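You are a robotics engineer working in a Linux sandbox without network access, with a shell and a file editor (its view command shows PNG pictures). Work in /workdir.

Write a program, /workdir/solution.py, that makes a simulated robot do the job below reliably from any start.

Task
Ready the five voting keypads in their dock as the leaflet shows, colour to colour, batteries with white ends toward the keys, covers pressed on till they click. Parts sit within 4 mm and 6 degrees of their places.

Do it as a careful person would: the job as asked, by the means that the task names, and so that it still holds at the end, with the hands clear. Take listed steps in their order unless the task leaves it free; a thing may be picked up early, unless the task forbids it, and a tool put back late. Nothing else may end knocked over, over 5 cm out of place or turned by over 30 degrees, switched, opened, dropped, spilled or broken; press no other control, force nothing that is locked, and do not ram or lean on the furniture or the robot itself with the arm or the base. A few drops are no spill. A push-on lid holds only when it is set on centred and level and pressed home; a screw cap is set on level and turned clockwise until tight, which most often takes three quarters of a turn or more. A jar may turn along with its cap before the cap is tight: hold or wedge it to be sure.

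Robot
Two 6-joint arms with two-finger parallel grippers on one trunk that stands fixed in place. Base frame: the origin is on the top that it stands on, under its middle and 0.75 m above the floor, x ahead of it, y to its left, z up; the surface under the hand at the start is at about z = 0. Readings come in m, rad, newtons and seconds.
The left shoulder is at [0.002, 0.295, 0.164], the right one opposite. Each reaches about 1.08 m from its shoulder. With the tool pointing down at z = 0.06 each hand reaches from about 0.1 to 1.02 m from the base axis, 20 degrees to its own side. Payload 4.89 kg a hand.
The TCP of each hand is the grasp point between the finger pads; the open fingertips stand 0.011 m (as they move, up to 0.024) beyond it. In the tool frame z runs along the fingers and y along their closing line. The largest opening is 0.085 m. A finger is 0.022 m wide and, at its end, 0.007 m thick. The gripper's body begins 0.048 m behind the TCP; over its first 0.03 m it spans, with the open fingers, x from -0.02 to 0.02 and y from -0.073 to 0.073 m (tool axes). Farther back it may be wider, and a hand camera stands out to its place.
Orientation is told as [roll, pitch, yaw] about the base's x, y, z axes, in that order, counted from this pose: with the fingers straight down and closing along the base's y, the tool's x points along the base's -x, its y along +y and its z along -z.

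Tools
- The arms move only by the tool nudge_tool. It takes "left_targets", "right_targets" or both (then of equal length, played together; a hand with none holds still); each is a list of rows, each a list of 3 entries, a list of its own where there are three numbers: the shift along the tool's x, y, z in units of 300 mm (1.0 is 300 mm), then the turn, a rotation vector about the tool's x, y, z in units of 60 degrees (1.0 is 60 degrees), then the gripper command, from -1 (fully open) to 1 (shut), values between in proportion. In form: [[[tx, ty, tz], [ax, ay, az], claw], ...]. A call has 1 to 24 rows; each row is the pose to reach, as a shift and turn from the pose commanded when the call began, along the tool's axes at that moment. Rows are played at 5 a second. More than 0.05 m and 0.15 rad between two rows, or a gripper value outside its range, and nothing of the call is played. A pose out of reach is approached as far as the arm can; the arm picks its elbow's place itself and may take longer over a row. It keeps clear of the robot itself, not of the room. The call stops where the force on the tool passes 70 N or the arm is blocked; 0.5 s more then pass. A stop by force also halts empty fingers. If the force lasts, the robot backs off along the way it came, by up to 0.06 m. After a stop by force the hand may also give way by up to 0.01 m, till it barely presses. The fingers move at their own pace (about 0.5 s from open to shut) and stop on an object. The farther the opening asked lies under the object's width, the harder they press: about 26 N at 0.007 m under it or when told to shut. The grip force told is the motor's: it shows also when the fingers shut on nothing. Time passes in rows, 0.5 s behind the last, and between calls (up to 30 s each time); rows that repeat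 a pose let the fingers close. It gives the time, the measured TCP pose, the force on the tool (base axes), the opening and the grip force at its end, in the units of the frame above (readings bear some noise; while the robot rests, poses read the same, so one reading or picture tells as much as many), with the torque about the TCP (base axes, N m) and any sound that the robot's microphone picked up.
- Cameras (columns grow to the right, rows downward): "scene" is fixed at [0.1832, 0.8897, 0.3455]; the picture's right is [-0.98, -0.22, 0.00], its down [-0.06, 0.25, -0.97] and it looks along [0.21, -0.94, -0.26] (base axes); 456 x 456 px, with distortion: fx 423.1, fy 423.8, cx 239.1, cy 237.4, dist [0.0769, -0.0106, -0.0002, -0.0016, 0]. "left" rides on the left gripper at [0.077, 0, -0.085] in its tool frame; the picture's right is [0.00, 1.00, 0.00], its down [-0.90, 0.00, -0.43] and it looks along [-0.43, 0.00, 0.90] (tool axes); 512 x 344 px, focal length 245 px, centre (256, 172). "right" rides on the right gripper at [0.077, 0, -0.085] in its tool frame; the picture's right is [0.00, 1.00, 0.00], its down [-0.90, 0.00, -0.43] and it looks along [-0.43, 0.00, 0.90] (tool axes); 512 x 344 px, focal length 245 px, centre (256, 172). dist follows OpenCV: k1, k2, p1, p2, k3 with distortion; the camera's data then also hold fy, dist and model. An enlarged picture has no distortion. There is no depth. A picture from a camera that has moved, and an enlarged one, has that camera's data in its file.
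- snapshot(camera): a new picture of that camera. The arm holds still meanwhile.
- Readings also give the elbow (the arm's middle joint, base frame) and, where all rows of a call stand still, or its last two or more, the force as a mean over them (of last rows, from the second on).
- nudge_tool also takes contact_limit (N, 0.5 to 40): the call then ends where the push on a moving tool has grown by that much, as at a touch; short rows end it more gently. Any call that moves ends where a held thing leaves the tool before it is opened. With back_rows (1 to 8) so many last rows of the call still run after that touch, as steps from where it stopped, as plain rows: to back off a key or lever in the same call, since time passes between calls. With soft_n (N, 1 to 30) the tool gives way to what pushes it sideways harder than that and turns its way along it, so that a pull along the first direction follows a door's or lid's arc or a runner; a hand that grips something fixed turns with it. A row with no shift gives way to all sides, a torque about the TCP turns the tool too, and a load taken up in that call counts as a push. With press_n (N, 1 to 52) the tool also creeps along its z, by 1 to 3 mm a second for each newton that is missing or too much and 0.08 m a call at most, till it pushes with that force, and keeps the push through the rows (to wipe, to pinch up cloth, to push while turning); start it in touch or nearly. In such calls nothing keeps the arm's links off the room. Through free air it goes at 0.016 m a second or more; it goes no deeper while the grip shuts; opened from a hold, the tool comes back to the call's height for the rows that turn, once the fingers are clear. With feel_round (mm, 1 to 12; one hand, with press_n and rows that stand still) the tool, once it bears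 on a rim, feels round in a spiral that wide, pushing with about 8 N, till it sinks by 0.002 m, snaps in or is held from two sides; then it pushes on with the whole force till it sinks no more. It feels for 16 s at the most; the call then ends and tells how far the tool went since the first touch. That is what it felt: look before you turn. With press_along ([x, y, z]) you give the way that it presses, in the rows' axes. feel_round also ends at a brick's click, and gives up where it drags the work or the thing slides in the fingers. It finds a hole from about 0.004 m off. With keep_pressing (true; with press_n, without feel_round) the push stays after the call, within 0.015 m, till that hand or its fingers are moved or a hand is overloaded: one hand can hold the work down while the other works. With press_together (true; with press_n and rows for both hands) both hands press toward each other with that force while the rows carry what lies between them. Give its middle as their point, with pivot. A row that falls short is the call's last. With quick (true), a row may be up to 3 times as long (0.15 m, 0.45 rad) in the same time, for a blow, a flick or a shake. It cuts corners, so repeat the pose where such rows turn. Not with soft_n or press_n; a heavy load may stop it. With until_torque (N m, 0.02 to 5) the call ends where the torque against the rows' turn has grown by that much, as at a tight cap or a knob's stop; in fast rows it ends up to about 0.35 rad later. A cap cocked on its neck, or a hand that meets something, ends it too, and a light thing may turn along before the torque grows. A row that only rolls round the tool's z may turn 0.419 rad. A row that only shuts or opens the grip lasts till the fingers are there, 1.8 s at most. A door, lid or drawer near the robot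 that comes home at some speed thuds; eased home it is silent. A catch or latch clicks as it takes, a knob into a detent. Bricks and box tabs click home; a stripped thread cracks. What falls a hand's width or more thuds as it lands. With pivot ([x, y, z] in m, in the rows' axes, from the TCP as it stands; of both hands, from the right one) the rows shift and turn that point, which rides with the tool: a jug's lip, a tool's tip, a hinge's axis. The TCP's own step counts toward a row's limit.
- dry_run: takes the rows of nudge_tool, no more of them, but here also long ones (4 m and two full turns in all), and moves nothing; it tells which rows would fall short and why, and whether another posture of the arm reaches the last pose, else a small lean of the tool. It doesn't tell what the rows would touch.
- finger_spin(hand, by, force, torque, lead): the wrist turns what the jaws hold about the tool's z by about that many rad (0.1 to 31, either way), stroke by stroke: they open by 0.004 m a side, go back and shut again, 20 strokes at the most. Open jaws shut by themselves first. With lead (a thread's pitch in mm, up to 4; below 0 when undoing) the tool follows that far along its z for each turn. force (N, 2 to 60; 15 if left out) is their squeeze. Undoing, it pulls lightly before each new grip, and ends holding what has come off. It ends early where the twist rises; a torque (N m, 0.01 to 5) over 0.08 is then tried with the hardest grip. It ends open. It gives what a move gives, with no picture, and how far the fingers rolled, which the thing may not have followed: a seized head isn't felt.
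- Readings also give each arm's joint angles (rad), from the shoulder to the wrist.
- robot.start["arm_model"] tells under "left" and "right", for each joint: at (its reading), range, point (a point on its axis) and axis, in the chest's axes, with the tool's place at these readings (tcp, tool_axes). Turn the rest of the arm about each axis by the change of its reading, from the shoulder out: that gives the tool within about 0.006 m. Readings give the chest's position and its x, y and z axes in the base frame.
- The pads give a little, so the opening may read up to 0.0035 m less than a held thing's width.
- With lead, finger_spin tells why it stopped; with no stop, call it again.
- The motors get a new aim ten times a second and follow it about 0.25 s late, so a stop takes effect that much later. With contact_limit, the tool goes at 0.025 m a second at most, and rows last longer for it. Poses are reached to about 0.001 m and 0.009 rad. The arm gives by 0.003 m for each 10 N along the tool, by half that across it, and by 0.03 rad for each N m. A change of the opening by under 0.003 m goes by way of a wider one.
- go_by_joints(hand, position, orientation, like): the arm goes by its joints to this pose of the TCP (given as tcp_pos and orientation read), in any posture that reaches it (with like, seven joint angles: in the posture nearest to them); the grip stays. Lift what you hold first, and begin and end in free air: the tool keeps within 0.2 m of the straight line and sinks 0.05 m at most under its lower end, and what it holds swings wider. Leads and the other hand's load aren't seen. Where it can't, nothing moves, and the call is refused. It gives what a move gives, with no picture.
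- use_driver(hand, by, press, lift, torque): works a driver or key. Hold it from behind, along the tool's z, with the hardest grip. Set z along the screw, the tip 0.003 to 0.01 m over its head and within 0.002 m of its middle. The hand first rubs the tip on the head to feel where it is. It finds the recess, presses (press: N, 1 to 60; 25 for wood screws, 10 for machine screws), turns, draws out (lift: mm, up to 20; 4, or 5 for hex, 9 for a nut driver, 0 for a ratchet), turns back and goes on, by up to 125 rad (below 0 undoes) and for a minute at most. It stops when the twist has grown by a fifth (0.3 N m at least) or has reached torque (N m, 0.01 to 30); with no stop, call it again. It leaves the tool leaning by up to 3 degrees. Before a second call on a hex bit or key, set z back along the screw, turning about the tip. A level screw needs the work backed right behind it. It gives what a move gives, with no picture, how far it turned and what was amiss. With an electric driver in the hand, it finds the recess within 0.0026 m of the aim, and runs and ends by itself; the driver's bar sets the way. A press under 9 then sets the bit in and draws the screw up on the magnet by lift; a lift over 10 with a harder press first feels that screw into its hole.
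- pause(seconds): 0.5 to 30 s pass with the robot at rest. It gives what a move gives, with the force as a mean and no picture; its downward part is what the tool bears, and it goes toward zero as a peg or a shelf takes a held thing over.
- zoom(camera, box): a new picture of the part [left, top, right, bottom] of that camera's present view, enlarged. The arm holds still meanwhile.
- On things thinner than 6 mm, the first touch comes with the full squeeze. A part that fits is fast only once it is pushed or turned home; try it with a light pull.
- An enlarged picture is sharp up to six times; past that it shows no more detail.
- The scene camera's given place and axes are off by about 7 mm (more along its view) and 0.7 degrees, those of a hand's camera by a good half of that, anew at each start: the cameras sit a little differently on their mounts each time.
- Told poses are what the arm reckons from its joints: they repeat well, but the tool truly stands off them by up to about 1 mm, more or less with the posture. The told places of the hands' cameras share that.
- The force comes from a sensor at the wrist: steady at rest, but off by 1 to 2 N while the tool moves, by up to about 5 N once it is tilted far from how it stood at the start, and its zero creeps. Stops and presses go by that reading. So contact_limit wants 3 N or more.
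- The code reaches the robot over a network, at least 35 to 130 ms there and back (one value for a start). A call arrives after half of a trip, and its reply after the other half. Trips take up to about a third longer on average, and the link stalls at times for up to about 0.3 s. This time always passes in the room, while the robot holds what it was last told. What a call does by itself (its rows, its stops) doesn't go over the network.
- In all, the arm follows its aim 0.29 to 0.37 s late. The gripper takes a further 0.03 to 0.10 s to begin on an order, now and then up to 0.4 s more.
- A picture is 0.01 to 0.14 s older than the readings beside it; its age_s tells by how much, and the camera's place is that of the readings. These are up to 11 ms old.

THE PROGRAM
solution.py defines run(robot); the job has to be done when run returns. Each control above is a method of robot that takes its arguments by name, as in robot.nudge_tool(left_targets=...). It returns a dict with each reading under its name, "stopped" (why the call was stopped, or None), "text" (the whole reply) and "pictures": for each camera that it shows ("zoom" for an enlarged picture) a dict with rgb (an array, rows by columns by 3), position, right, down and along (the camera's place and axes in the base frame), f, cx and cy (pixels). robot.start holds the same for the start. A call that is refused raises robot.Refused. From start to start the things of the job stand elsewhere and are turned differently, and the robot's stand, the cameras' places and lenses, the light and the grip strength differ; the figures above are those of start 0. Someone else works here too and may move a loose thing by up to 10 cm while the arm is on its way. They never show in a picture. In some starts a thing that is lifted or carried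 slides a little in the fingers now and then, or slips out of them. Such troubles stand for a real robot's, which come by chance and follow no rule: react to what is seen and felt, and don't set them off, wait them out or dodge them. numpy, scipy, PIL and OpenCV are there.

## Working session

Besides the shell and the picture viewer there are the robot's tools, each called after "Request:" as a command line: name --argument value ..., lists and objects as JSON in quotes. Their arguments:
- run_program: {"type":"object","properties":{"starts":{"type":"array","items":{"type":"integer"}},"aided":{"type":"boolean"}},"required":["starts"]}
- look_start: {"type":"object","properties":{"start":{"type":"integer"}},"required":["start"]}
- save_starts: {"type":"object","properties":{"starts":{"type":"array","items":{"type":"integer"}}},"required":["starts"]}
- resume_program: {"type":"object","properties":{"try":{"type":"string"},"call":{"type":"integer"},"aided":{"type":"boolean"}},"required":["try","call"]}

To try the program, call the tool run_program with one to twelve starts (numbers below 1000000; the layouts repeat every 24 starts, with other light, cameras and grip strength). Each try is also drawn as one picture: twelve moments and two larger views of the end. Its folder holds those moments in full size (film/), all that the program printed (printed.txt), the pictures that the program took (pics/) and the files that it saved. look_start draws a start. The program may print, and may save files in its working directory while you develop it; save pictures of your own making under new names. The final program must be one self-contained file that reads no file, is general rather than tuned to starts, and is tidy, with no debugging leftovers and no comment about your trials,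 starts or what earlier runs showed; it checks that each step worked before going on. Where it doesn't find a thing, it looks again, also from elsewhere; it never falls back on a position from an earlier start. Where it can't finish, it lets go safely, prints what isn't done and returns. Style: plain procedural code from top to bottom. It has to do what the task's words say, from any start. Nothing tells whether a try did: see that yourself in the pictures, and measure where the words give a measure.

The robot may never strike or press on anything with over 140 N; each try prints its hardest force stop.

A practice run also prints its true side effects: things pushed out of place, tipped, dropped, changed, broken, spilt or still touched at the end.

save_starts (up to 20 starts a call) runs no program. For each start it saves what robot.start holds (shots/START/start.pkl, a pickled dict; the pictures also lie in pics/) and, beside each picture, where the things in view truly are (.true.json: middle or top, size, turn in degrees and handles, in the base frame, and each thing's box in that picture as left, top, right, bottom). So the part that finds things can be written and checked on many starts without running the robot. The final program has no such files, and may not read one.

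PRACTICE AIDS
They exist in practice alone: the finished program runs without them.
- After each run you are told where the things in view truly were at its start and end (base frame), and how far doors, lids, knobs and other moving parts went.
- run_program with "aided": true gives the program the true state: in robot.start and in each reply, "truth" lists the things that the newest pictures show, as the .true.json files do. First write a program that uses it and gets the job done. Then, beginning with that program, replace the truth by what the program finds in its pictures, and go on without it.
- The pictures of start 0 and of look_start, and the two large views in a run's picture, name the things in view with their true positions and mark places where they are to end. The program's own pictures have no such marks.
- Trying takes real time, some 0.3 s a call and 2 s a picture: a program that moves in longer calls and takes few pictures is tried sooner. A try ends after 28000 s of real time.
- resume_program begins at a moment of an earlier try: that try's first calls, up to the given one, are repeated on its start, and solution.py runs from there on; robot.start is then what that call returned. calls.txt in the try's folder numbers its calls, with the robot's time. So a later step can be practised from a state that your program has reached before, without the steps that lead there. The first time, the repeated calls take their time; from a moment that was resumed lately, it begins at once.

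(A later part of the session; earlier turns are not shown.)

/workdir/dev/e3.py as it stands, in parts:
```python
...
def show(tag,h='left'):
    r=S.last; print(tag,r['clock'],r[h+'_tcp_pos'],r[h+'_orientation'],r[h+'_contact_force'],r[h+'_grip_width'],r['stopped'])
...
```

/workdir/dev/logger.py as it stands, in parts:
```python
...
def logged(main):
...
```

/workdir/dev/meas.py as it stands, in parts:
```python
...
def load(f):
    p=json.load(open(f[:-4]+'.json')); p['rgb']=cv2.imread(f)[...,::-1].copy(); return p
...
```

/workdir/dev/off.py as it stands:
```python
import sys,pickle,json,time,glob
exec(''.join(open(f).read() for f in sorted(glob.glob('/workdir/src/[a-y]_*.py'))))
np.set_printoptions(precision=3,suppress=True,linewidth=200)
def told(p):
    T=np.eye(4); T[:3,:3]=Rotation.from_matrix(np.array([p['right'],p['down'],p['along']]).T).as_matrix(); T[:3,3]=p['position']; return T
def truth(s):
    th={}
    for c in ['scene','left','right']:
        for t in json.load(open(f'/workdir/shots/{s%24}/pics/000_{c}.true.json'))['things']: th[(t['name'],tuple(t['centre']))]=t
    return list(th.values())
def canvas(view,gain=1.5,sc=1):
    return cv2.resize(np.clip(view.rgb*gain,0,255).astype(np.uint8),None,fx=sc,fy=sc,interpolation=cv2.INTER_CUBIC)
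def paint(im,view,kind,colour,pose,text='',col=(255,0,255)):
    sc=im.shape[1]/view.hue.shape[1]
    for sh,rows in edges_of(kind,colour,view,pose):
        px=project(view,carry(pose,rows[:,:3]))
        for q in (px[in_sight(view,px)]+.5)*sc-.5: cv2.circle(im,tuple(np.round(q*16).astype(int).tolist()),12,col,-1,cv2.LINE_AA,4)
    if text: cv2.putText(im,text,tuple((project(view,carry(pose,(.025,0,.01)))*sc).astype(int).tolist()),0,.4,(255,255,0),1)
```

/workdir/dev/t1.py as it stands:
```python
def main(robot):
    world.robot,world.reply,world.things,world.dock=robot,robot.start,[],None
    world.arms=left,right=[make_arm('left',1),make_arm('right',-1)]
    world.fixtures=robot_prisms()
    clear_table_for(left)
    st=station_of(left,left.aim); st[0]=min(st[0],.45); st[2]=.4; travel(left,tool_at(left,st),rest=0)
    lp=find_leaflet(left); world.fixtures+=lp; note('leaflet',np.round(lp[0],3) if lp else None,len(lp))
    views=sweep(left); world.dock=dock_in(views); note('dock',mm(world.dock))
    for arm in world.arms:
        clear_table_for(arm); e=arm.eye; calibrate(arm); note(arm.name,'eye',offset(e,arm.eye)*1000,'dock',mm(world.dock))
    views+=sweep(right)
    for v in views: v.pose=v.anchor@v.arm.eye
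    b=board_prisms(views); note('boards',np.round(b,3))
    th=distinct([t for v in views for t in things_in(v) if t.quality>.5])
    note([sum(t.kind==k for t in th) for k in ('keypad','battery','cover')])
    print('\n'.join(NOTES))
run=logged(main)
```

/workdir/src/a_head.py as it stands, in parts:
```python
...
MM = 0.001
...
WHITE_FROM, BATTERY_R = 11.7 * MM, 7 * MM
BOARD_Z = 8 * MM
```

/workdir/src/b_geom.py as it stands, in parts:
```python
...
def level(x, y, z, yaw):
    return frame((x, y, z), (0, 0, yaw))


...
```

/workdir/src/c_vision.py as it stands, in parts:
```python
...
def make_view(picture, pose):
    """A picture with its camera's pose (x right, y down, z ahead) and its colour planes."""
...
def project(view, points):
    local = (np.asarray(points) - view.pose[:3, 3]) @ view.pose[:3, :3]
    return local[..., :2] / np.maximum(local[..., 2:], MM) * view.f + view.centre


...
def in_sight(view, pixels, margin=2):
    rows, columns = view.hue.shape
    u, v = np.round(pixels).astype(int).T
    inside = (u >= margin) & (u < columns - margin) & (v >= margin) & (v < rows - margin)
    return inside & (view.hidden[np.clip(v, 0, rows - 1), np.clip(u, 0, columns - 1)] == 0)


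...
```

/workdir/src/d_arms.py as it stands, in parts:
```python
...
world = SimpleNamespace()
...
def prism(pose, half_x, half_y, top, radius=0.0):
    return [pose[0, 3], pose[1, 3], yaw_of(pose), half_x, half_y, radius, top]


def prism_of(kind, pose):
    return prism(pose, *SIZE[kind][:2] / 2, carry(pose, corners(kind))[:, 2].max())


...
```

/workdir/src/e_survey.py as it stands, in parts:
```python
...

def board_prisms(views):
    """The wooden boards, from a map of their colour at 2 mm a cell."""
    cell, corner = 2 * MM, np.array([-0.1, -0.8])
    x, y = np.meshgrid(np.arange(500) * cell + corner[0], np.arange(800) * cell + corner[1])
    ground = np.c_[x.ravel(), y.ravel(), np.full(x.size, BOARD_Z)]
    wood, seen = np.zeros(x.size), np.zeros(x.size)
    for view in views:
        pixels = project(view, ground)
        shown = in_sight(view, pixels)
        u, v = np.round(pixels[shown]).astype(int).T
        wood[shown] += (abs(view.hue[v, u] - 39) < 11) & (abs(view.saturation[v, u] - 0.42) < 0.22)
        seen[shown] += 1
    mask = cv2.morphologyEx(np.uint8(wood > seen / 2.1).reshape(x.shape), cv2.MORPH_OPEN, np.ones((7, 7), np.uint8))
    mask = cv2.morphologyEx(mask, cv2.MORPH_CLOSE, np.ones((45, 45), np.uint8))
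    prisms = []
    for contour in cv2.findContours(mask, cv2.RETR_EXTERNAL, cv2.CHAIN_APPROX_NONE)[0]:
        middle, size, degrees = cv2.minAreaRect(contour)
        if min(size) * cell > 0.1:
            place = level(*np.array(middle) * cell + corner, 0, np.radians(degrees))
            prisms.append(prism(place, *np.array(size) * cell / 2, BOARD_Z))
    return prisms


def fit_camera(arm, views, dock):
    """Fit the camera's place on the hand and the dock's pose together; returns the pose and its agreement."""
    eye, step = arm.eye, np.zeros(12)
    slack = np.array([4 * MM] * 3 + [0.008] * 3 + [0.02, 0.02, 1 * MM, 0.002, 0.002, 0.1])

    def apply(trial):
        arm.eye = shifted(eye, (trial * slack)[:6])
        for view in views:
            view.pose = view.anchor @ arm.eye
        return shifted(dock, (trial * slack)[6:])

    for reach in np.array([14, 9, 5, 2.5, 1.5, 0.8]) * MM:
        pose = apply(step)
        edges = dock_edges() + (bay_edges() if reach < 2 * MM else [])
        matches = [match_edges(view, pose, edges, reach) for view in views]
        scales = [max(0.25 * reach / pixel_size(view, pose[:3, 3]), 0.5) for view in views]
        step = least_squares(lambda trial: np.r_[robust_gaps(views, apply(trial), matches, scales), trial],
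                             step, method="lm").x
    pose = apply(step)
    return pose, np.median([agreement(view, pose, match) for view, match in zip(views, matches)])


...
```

Request:
run_program --starts '[36,38,45]'

```text
start 36: the program ran to its end; ended at 92 s after 50 calls; force stops 0; side effects: none; picture: runs/011_start36/film.png
truly, at the start (base frame, m): keypad dock middle [0.29, 0.12, 0.009], turned -90.0 degrees; voting keypad middle [0.43, 0.415, 0.021], turned -90.0 degrees; voting keypad middle [0.146, 0.24, 0.013], turned 79.0 degrees; voting keypad middle [0.502, 0.415, 0.021], turned -90.0 degrees; voting keypad middle [0.465, 0.226, 0.013], turned 43.0 degrees; voting keypad middle [0.358, 0.415, 0.021], turned -90.0 degrees; battery middle [0.269, -0.166, 0.015], turned 176.0 degrees; battery middle [0.274, -0.243, 0.015], turned 92.0 degrees; battery cover middle [0.164, -0.164, 0.011], turned -103.0 degrees; battery middle [0.342, -0.441, 0.007], turned -143.0 degrees; battery middle [0.417, -0.082, 0.012], turned 87.0 degrees; battery cover middle [0.597, -0.125, 0.005], turned 172.0 degrees; battery middle [0.463, 0.007, 0.007], turned -112.0 degrees; battery cover middle [0.391, -0.257, 0.013], turned 36.0 degrees; battery middle [0.612, -0.305, 0.007], turned -135.0 degrees; battery middle [0.445, 0.114, 0.007], turned 89.0 degrees
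truly, at the end (base frame, m): keypad dock middle [0.29, 0.12, 0.009], turned -90.0 degrees; voting keypad middle [0.43, 0.415, 0.021], turned -90.0 degrees; voting keypad middle [0.146, 0.24, 0.013], turned 79.0 degrees; voting keypad middle [0.502, 0.415, 0.021], turned -90.0 degrees; voting keypad middle [0.465, 0.226, 0.013], turned 43.0 degrees; voting keypad middle [0.358, 0.415, 0.021], turned -90.0 degrees; battery cover middle [0.164, -0.164, 0.011], turned -103.0 degrees; battery middle [0.342, -0.441, 0.007], turned -143.0 degrees; battery middle [0.417, -0.082, 0.012], turned 87.0 degrees; battery cover middle [0.597, -0.125, 0.005], turned 172.0 degrees; battery middle [0.463, 0.007, 0.007], turned -112.0 degrees; battery middle [0.137, 0.085, 0.007], turned 93.0 degrees; battery cover middle [0.391, -0.257, 0.013], turned 36.0 degrees; battery middle [0.612, -0.305, 0.007], turned -135.0 degrees; battery middle [0.445, 0.114, 0.007], turned 89.0 degrees; battery cover middle [0.193, -0.313, 0.012], turned 103.0 degrees
[8] leaflet [ 0.71  0.16 -0.01  0.11  0.21  0.    0.03] 12
[14] dock (291.4 120.0 0.0|0.0 0.0 -0.2)
[27] left eye [-1.78  3.1  -1.94  7.86  2.82 -5.85] dock (291.0 119.1 -0.6|-0.1 0.1 0.0)
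[43] right eye [-2.11 -1.38 -7.61  3.54  2.09  0.51] dock (290.0 120.3 0.2|0.0 0.1 -0.0)
[50] boards [[ 0.29  0.35  1.5   0.17  0.32  0.    0.01]
 [ 0.09 -0.02  1.57  0.11  0.11  0.    0.01]
 [ 0.27 -0.15  0.4   0.41  0.25  0.    0.01]
 [ 0.67 -0.66  1.56  0.14  0.05  0.    0.01]]
[50] [5, 11, 5]
real 110 s, calls 50

start 38: the program ran to its end; ended at 89 s after 48 calls; force stops 0; side effects: none; picture: runs/011_start38/film.png
truly, at the start (base frame, m): keypad dock middle [0.275, 0.085, 0.009], turned 149.0 degrees; voting keypad middle [0.476, 0.369, 0.021], turned -92.0 degrees; voting keypad middle [0.224, 0.42, 0.021], turned 58.0 degrees; voting keypad middle [0.548, 0.367, 0.021], turned -92.0 degrees; voting keypad middle [0.332, 0.373, 0.021], turned -92.0 degrees; voting keypad middle [0.404, 0.371, 0.021], turned -92.0 degrees; battery middle [0.397, -0.253, 0.015], turned -169.0 degrees; battery middle [0.224, -0.084, 0.007], turned 44.0 degrees; battery cover middle [0.231, -0.346, 0.013], turned -170.0 degrees; battery middle [0.561, 0.158, 0.007], turned -75.0 degrees; battery middle [0.654, -0.334, 0.007], turned 25.0 degrees; battery cover middle [0.485, -0.334, 0.013], turned 97.0 degrees; battery middle [0.223, -0.206, 0.013], turned 12.0 degrees; battery middle [0.169, -0.272, 0.007], turned 130.0 degrees; battery cover middle [0.374, -0.482, 0.005], turned -105.0 degrees; battery middle [0.462, -0.43, 0.007], turned -175.0 degrees
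truly, at the end (base frame, m): keypad dock middle [0.275, 0.085, 0.009], turned 149.0 degrees; voting keypad middle [0.476, 0.369, 0.021], turned -92.0 degrees; voting keypad middle [0.224, 0.42, 0.021], turned 58.0 degrees; voting keypad middle [0.548, 0.367, 0.021], turned -92.0 degrees; voting keypad middle [0.332, 0.373, 0.021], turned -92.0 degrees; voting keypad middle [0.404, 0.371, 0.021], turned -92.0 degrees; battery middle [0.397, -0.253, 0.015], turned -169.0 degrees; battery middle [0.224, -0.084, 0.007], turned 44.0 degrees; battery cover middle [0.231, -0.346, 0.013], turned -170.0 degrees; battery middle [0.561, 0.158, 0.007], turned -75.0 degrees; battery middle [0.654, -0.334, 0.007], turned 25.0 degrees; battery cover middle [0.485, -0.334, 0.013], turned 97.0 degrees; battery middle [0.223, -0.206, 0.013], turned 12.0 degrees; battery middle [0.169, -0.272, 0.007], turned 130.0 degrees; battery cover middle [0.374, -0.482, 0.005], turned -105.0 degrees; battery middle [0.462, -0.43, 0.007], turned -175.0 degrees
[7] leaflet [ 0.76  0.14 -0.2   0.1   0.21  0.    0.03] 11
[13] dock (273.0 80.1 0.0|0.0 0.0 -120.5)
[26] left eye [ -0.97  -2.02  -7.59 -13.65   9.79   5.24] dock (275.1 84.6 -1.0|0.1 0.1 -121.1)
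[42] right eye [ 0.89 -0.06 -3.06  4.1   3.05  3.52] dock (275.4 84.0 0.0|0.0 0.1 -120.9)
[48] boards [[ 0.38  0.37  1.55  0.08  0.15  0.    0.01]
 [ 0.41 -0.26  1.57  0.11  0.17  0.    0.01]]
[48] [5, 10, 5]
real 109 s, calls 48

start 45: the program ran to its end; ended at 89 s after 49 calls; force stops 0; side effects: none; picture: runs/011_start45/film.png
truly, at the start (base frame, m): keypad dock middle [0.306, 0.056, 0.009], turned -179.0 degrees; voting keypad middle [0.479, 0.264, 0.021], turned -93.0 degrees; voting keypad middle [0.22, 0.314, 0.021], turned -4.0 degrees; voting keypad middle [0.553, 0.205, 0.021], turned 79.0 degrees; voting keypad middle [0.335, 0.271, 0.021], turned -93.0 degrees; voting keypad middle [0.407, 0.267, 0.021], turned -93.0 degrees; battery middle [0.366, -0.142, 0.007], turned -164.0 degrees; battery middle [0.401, -0.178, 0.007], turned 177.0 degrees; battery cover middle [0.269, -0.362, 0.013], turned 101.0 degrees; battery middle [0.193, -0.147, 0.007], turned 147.0 degrees; battery middle [0.507, -0.078, 0.007], turned 37.0 degrees; battery cover middle [0.65, -0.276, 0.005], turned 69.0 degrees; battery middle [0.596, -0.417, 0.007], turned 97.0 degrees; battery middle [0.528, -0.178, 0.007], turned 154.0 degrees; battery middle [0.286, -0.274, 0.015], turned -151.0 degrees; battery middle [0.297, -0.444, 0.015], turned -124.0 degrees
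truly, at the end (base frame, m): keypad dock middle [0.306, 0.056, 0.009], turned -179.0 degrees; voting keypad middle [0.479, 0.264, 0.021], turned -93.0 degrees; voting keypad middle [0.22, 0.314, 0.021], turned -4.0 degrees; voting keypad middle [0.553, 0.205, 0.021], turned 79.0 degrees; voting keypad middle [0.335, 0.271, 0.021], turned -93.0 degrees; voting keypad middle [0.407, 0.267, 0.021], turned -93.0 degrees; battery middle [0.366, -0.142, 0.007], turned -164.0 degrees; battery middle [0.401, -0.178, 0.007], turned 177.0 degrees; battery cover middle [0.269, -0.362, 0.013], turned 101.0 degrees; battery middle [0.193, -0.147, 0.007], turned 147.0 degrees; battery middle [0.507, -0.078, 0.007], turned 37.0 degrees; battery cover middle [0.65, -0.276, 0.005], turned 69.0 degrees; battery middle [0.596, -0.417, 0.007], turned 97.0 degrees; battery middle [0.528, -0.178, 0.007], turned 154.0 degrees; battery cover middle [0.085, -0.271, 0.005], turned 42.0 degrees; battery middle [0.286, -0.274, 0.015], turned -151.0 degrees
[7] leaflet [0.74 0.01 0.11 0.11 0.22 0.   0.03] 12
[13] dock (306.0 57.1 0.0|0.0 0.0 -89.5)
[26] left eye [-2.62 -0.19  3.   -0.54 -3.48  8.54] dock (305.6 55.7 -0.4|-0.1 0.1 -89.3)
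[42] right eye [ 0.84 -1.48 -9.88 -1.16  3.11 -3.59] dock (305.8 55.7 -0.8|-0.1 0.0 -89.5)
[49] boards [[ 0.34  0.27  1.53  0.08  0.11  0.    0.01]
 [ 0.41 -0.36  1.57  0.12  0.18  0.    0.01]]
[49] [5, 10, 5]
real 108 s, calls 49
```

```bash
cd /workdir && cat >> dev/off.py <<'E'
class End(Exception): pass
class Replay:
    class Refused(Exception): pass
    def __init__(s,d,upto=None):
        s.start,s.log=pickle.load(open(d+'/log.pkl','rb')); s.i=0; s.upto=upto or len(s.log)
    def __getattr__(s,n):
        def g(**k):
            if s.i>=s.upto: raise End()
            m,kk,r=s.log[s.i]; s.i+=1
            if m!=n: raise End('diverged at %d: %s vs %s'%(s.i-1,m,n))
            return r
        return g
def mm(T): 
    return '(%.1f %.1f %.1f|%.1f %.1f %.1f)'%(*T[:3,3]*1000,*np.degrees(Rotation.from_matrix(T[:3,:3]).as_euler('xyz')))
def pics(d):
    st,L=pickle.load(open(d+'/log.pkl','rb'))
    return [(i,list(r['pictures'].values())[0]) for i,(n,k,r) in enumerate(L) if n in('zoom','snapshot')]
def sheet(ims,cols,out='/workdir/tmp/a.png',sc=1):
    ims=list(ims)
    while len(ims)%cols: ims.append(ims[0]*0)
    im=np.vstack([np.hstack(ims[i:i+cols]) for i in range(0,len(ims),cols)])[...,::-1]
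    cv2.imwrite(out,im if sc==1 else cv2.resize(im,None,fx=sc,fy=sc,interpolation=cv2.INTER_AREA if sc<1 else cv2.INTER_CUBIC))
def label(im,t):
    im=np.ascontiguousarray(im); cv2.putText(im,str(t),(4,16),0,.55,(0,255,255),2); return im
E
cat > show.py <<'E'
# show.py RUN_DIR cols scale call-indices|a:b
exec(open('/workdir/dev/off.py').read())
P=pics(sys.argv[1]); want=[]
for a in sys.argv[4:]:
    want+=list(range(*map(int,a.split(':')))) if ':' in a else [int(a)]
sheet([label(np.clip(p['rgb']*(125/p['rgb'].mean()),0,255).astype(np.uint8),i) for i,p in P if i in want or not want],int(sys.argv[2]),sc=float(sys.argv[3]))
E
python3 show.py runs/011_start36 5 0.75
```

```text
(no output)
```

View /workdir/tmp/a.png

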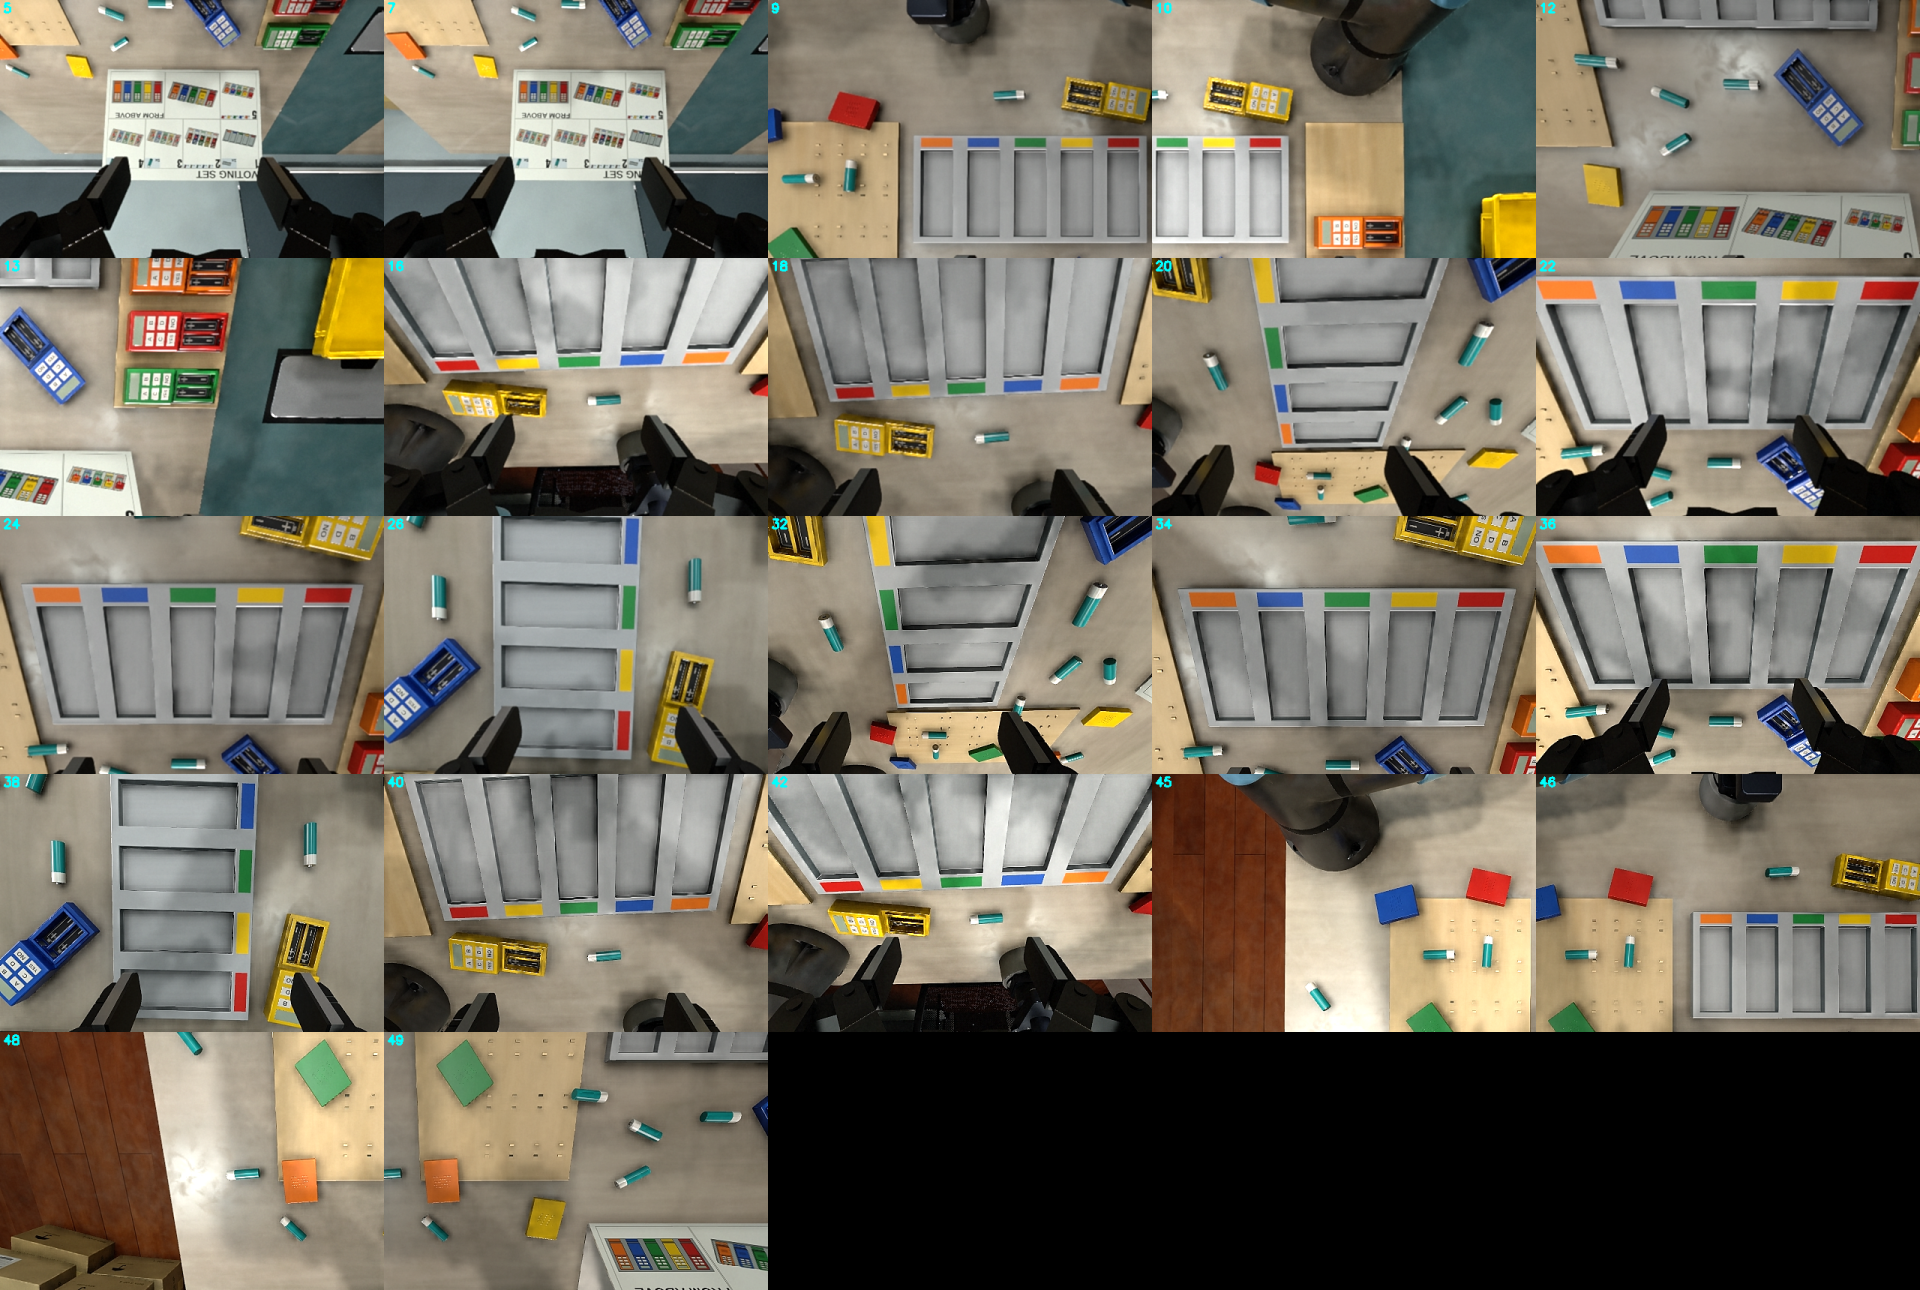

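```bash
cd /workdir && cat > tmp/b1.py <<'E'
exec(open('dev/off.py').read())
def sweeps(s):
    if s<36: return [make_view(p,told(p)) for t,h,r,p in pickle.load(open(f'runs/010_start{s}/log.pkl','rb'))]
    P=[p for i,p in pics(f'runs/011_start{s}')]
    return [make_view(p,told(p)) for p in P[2:6]+P[-4:]]
if __name__=='__main__':
  out=[]
  for s in list(range(24,37))+[38,45]:
    views=sweeps(s)
    cell, corner = 3 * MM, np.array([-0.05, -0.7])
    x, y = np.meshgrid(np.arange(270) * cell + corner[0], np.arange(440) * cell + corner[1])
    g=np.c_[x.ravel(), y.ravel(), np.full(x.size, BOARD_Z)]
    A=np.full((len(views),x.size),np.nan)
    for a,v in zip(A,views):
        px=project(v,g); sh=in_sight(v,px); u,w=np.round(px[sh]).astype(int).T
        t=(v.rgb[w,u,0]+v.rgb[w,u,1]-2*v.rgb[w,u,2])/v.rgb[w,u].sum(1)
        a[sh]=t
    m=np.nan_to_num(np.nanmean(A,0)).reshape(x.shape).T[::-1,::-1]
    print(s,np.round(np.nanpercentile(np.nanmean(A,0),[10,30,50,60,70,80,85,90]),2))
    out.append(label(cv2.applyColorMap(np.uint8(np.clip(m*500,0,255)),cv2.COLORMAP_JET)[...,::-1],s))
  sheet(out,4)
E
python3 -W ignore tmp/b1.py
```

```text
24 [-0.25 -0.03  0.    0.02  0.04  0.14  0.17  0.43]
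25 [-0.17  0.01  0.04  0.05  0.14  0.19  0.43  0.52]
26 [-0.23  0.01  0.02  0.03  0.07  0.16  0.31  0.49]
27 [-0.13  0.04  0.06  0.07  0.13  0.21  0.41  0.55]
28 [-0.16  0.01  0.03  0.04  0.07  0.17  0.32  0.47]
29 [-0.11  0.06  0.07  0.08  0.14  0.21  0.39  0.49]
30 [-0.13  0.02  0.04  0.05  0.14  0.21  0.5   0.57]
31 [-0.16  0.03  0.05  0.06  0.11  0.19  0.33  0.56]
32 [-0.1   0.07  0.1   0.11  0.15  0.24  0.28  0.57]
33 [-0.09  0.05  0.09  0.1   0.15  0.24  0.45  0.59]
34 [-0.13  0.02  0.05  0.07  0.13  0.21  0.39  0.52]
35 [-0.14  0.01  0.05  0.06  0.08  0.18  0.2   0.45]
36 [-0.06  0.08  0.11  0.12  0.22  0.28  0.49  0.57]
38 [-0.22 -0.02 -0.01 -0.    0.01  0.14  0.31  0.45]
45 [-0.23  0.01  0.03  0.04  0.05  0.16  0.17  0.36]
```

View /workdir/tmp/a.png

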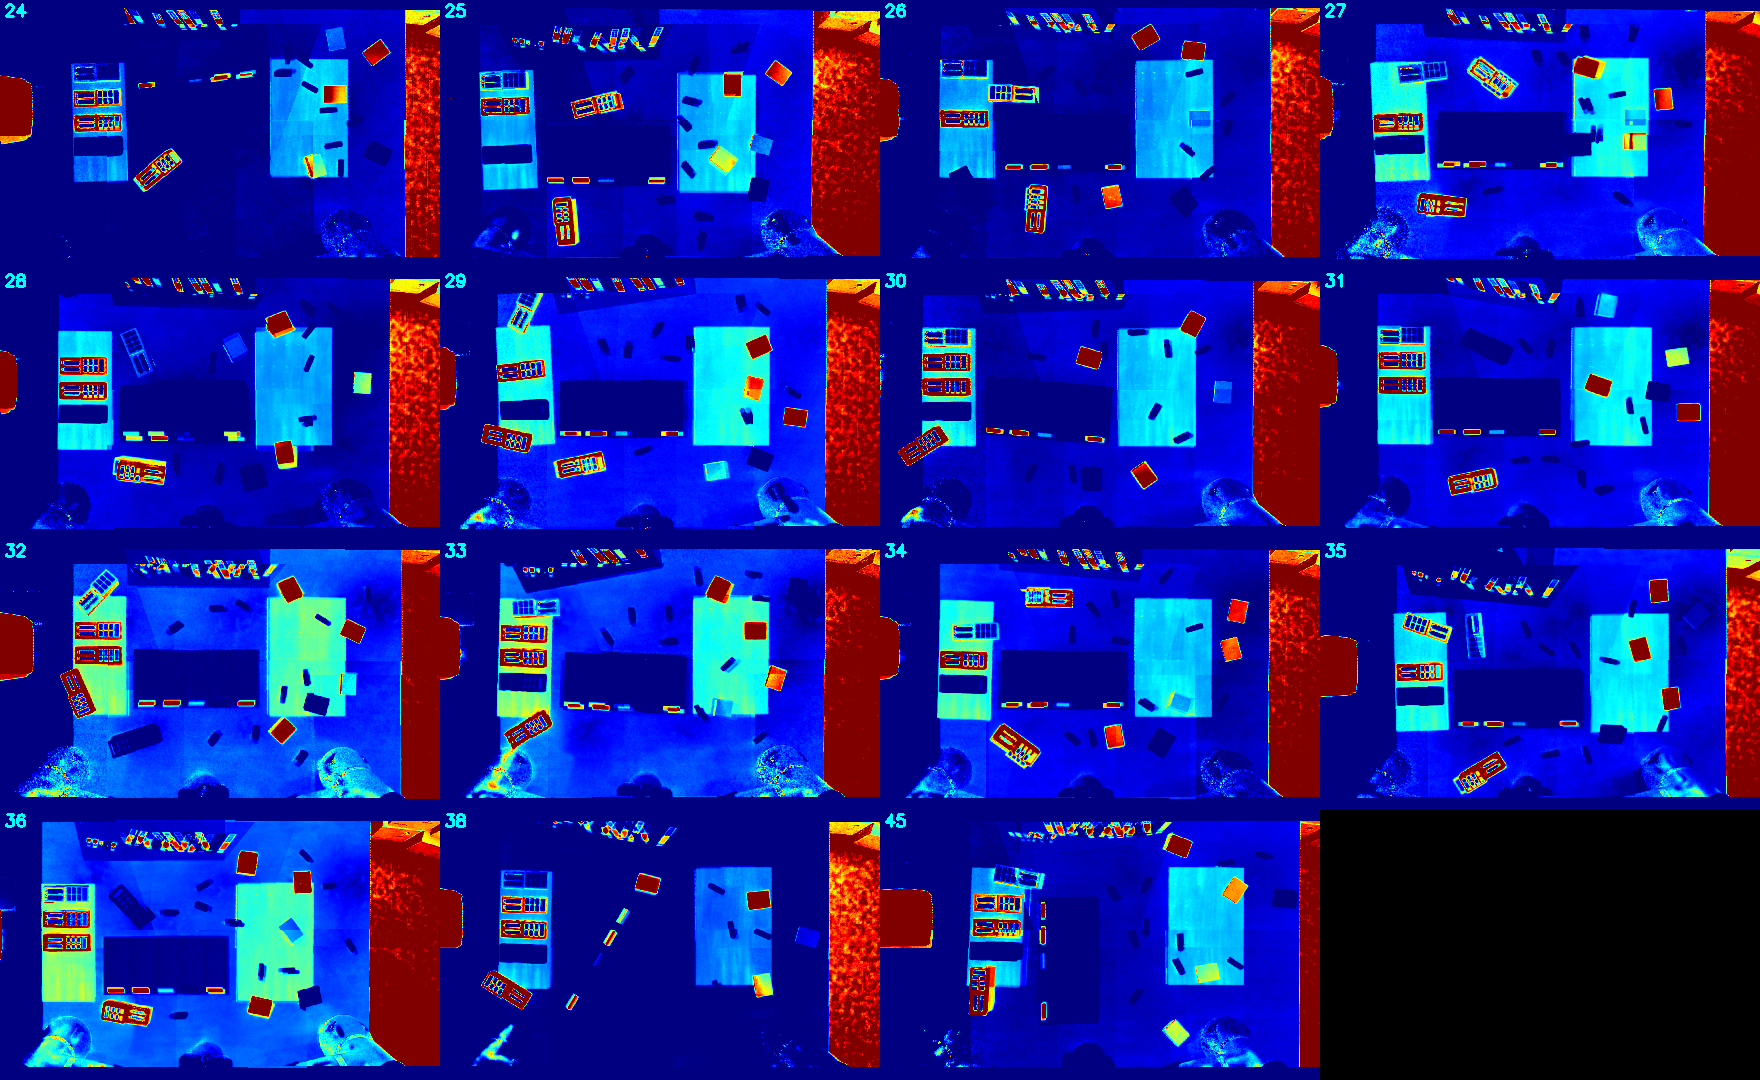

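```bash
cd /workdir && python3 - <<'E'
s=open('src/e_survey.py').read()
a=s.index('def board_prisms'); b=s.index('def fit_camera')
s=s[:a]+'''def wood_map(views, middle, cell, count):
    """The table from above: 1 where it has the warm colour of the boards, -1 where it is bare."""
    steps = (np.arange(count) - (count - 1) / 2) * cell
    x, y = np.meshgrid(steps + middle[0], steps + middle[1])
    ground = np.c_[x.ravel(), y.ravel(), np.full(x.size, BOARD_Z)]
    warmth, seen = np.zeros(x.size), np.zeros(x.size)
    for view in views:
        pixels = project(view, ground)
        shown = in_sight(view, pixels)
        u, v = np.round(pixels[shown]).astype(int).T
        warmth[shown] += view.rgb[v, u] @ (1, 1, -2) / (view.rgb[v, u].sum(axis=1) + 1)
        seen[shown] += 1
    warmth /= np.maximum(seen, 1)
    warmth -= np.median(warmth[(seen > 0) & (abs(warmth - 0.04) < 0.12)])
    score = np.interp(warmth, (-0.1, -0.06, 0.03, 0.1, 0.22, 0.28), (-0.2, -1, -1, 1, 1, 0))
    return np.float32(score * (seen > 0)).reshape(x.shape)


def board_prisms(views):
    """The two wooden boards, as the rectangles of their sizes that cover most wood."""
    middle, cell, count = np.array([0.4, 0]), 2 * MM, 700
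    wood, prisms = wood_map(views, middle, cell, count), []

    def best_at(degrees, size):
        turn = cv2.getRotationMatrix2D(((count - 1) / 2,) * 2, degrees, 1)
        cover = cv2.blur(cv2.warpAffine(wood, turn, wood.shape), tuple(int(side / cell) | 1 for side in size))
        _, score, _, place = cv2.minMaxLoc(cover)
        return score, degrees, tuple(cv2.invertAffineTransform(turn) @ (*place, 1))

    for size in BOARDS:
        _, rough, _ = max(best_at(degrees, size) for degrees in range(-90, 90, 4))
        score, degrees, place = max(best_at(rough + change, size) for change in np.arange(-3, 3.1, 0.5))
        if score > 0.1:
            pose = level(*middle + (np.array(place) - (count - 1) / 2) * cell, 0, np.radians(degrees))
            prisms.append(prism(pose, size[0] / 2, size[1] / 2, BOARD_Z))
            cv2.fillConvexPoly(wood, np.int32(cv2.boxPoints((place, np.array(size) / cell, degrees))), -1)
    return prisms


'''+s[b:]
open('src/e_survey.py','w').write(s)
s=open('src/a_head.py').read()
s=s.replace("BOARD_Z = 8 * MM","BOARDS, BOARD_Z = ((0.354, 0.23), (0.354, 0.162)), 8 * MM")
open('src/a_head.py','w').write(s)
E
cat > tmp/b2.py <<'E'
exec(open('dev/off.py').read())
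note=lambda *a:print(*a); NOTES=[]
src=open('dev/t1.py').read().replace('run=logged(main)','').replace("    print('\\n'.join(NOTES))","    return views,b,th")
exec(src)
out=[]
for s in (36,38,45):
    t=time.time(); views,b,th=main(Replay(f'runs/011_start{s}')); print('t',time.time()-t)
    W=wood_map(views,(.4,0),.002,700)
    im=np.dstack([np.uint8(W*100+128)]*3).copy()
    for x,y,yaw,hx,hy,r,top in b+world.fixtures[1:]+[prism_of(t.kind,t.pose) for t in th]:
        c=((x-.4)/.002+349.5,y/.002+349.5)
        cv2.polylines(im,[np.int32(cv2.boxPoints((c,((hx+r)/.001,(hy+r)/.001),np.degrees(yaw)))*16)],True,(255,0,0),1,cv2.LINE_AA,4)
    out.append(im[:,100:600]); print([(t.kind[0],np.round(t.pose[:3,3]*1000).tolist(),round(float(t.quality),2)) for t in th if t.kind=='battery'])
sheet(out,3,sc=1.25)
E
python3 tmp/b2.py
```

```text
leaflet [ 0.713  0.159 -0.007  0.106  0.208  0.     0.025] 12
dock (291.4 120.0 0.0|0.0 0.0 -0.2)
left eye [-1.779  3.101 -1.944  7.861  2.818 -5.851] dock (291.0 119.1 -0.6|-0.1 0.1 0.0)
right eye [-2.112 -1.378 -7.609  3.538  2.094  0.513] dock (290.0 120.3 0.2|0.0 0.1 -0.0)
boards [[ 0.357 -0.209  0.     0.177  0.115  0.     0.008]
 [ 0.357  0.413  0.     0.177  0.081  0.     0.008]]
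[5, 11, 5]
t 6.933813571929932
[('b', [274.0, -253.0, -1.0], 1.0), ('b', [269.0, -174.0, -1.0], 1.0), ('b', [342.0, -441.0, 0.0], 1.0), ('b', [612.0, -305.0, 1.0], 1.0), ('b', [525.0, -377.0, 5.0], 1.0), ('b', [531.0, 3.0, 1.0], 1.0), ('b', [138.0, 84.0, 3.0], 0.98), ('b', [445.0, 112.0, 3.0], 0.98), ('b', [417.0, -81.0, 2.0], 0.96), ('b', [464.0, 6.0, -1.0], 0.94), ('b', [417.0, -98.0, 6.0], 0.77)]
leaflet [ 0.763  0.141 -0.202  0.104  0.209  0.     0.025] 11
dock (273.0 80.1 0.0|0.0 0.0 -120.5)
left eye [ -0.974  -2.024  -7.59  -13.652   9.789   5.244] dock (275.1 84.6 -1.0|0.1 0.1 -121.1)
right eye [ 0.887 -0.059 -3.059  4.104  3.051  3.52 ] dock (275.4 84.0 0.0|0.0 0.1 -120.9)
boards [[ 0.407 -0.259  0.     0.177  0.115  0.     0.008]
 [ 0.403  0.369 -0.017  0.177  0.081  0.     0.008]]
[5, 10, 5]
t 7.388767242431641
[('b', [562.0, 158.0, -1.0], 1.0), ('b', [385.0, -348.0, -1.0], 1.0), ('b', [655.0, -178.0, 0.0], 1.0), ('b', [519.0, -208.0, -1.0], 1.0), ('b', [396.0, -253.0, 1.0], 1.0), ('b', [168.0, -274.0, -3.0], 0.98), ('b', [223.0, -84.0, -4.0], 0.96), ('b', [653.0, -335.0, -1.0], 0.79), ('b', [462.0, -433.0, -6.0], 0.71), ('b', [217.0, -211.0, 3.0], 0.65)]
leaflet [0.741 0.014 0.114 0.109 0.221 0.    0.025] 12
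dock (306.0 57.1 0.0|0.0 0.0 -89.5)
left eye [-2.62  -0.194  3.003 -0.539 -3.482  8.541] dock (305.6 55.7 -0.4|-0.1 0.1 -89.3)
right eye [ 0.836 -1.484 -9.877 -1.165  3.112 -3.59 ] dock (305.8 55.7 -0.8|-0.1 0.0 -89.5)
boards [[ 0.409 -0.359  0.     0.177  0.115  0.     0.008]
 [ 0.405  0.265 -0.052  0.177  0.081  0.     0.008]]
[5, 10, 5]
t 7.047675371170044
[('b', [359.0, -282.0, 6.0], 1.0), ('b', [194.0, -147.0, 1.0], 1.0), ('b', [367.0, -143.0, -3.0], 1.0), ('b', [297.0, -449.0, 1.0], 1.0), ('b', [286.0, -276.0, 3.0], 1.0), ('b', [597.0, -418.0, -1.0], 1.0), ('b', [528.0, -177.0, -4.0], 1.0), ('b', [621.0, -535.0, 0.0], 1.0), ('b', [401.0, -178.0, -3.0], 1.0), ('b', [507.0, -80.0, 1.0], 0.85)]
```

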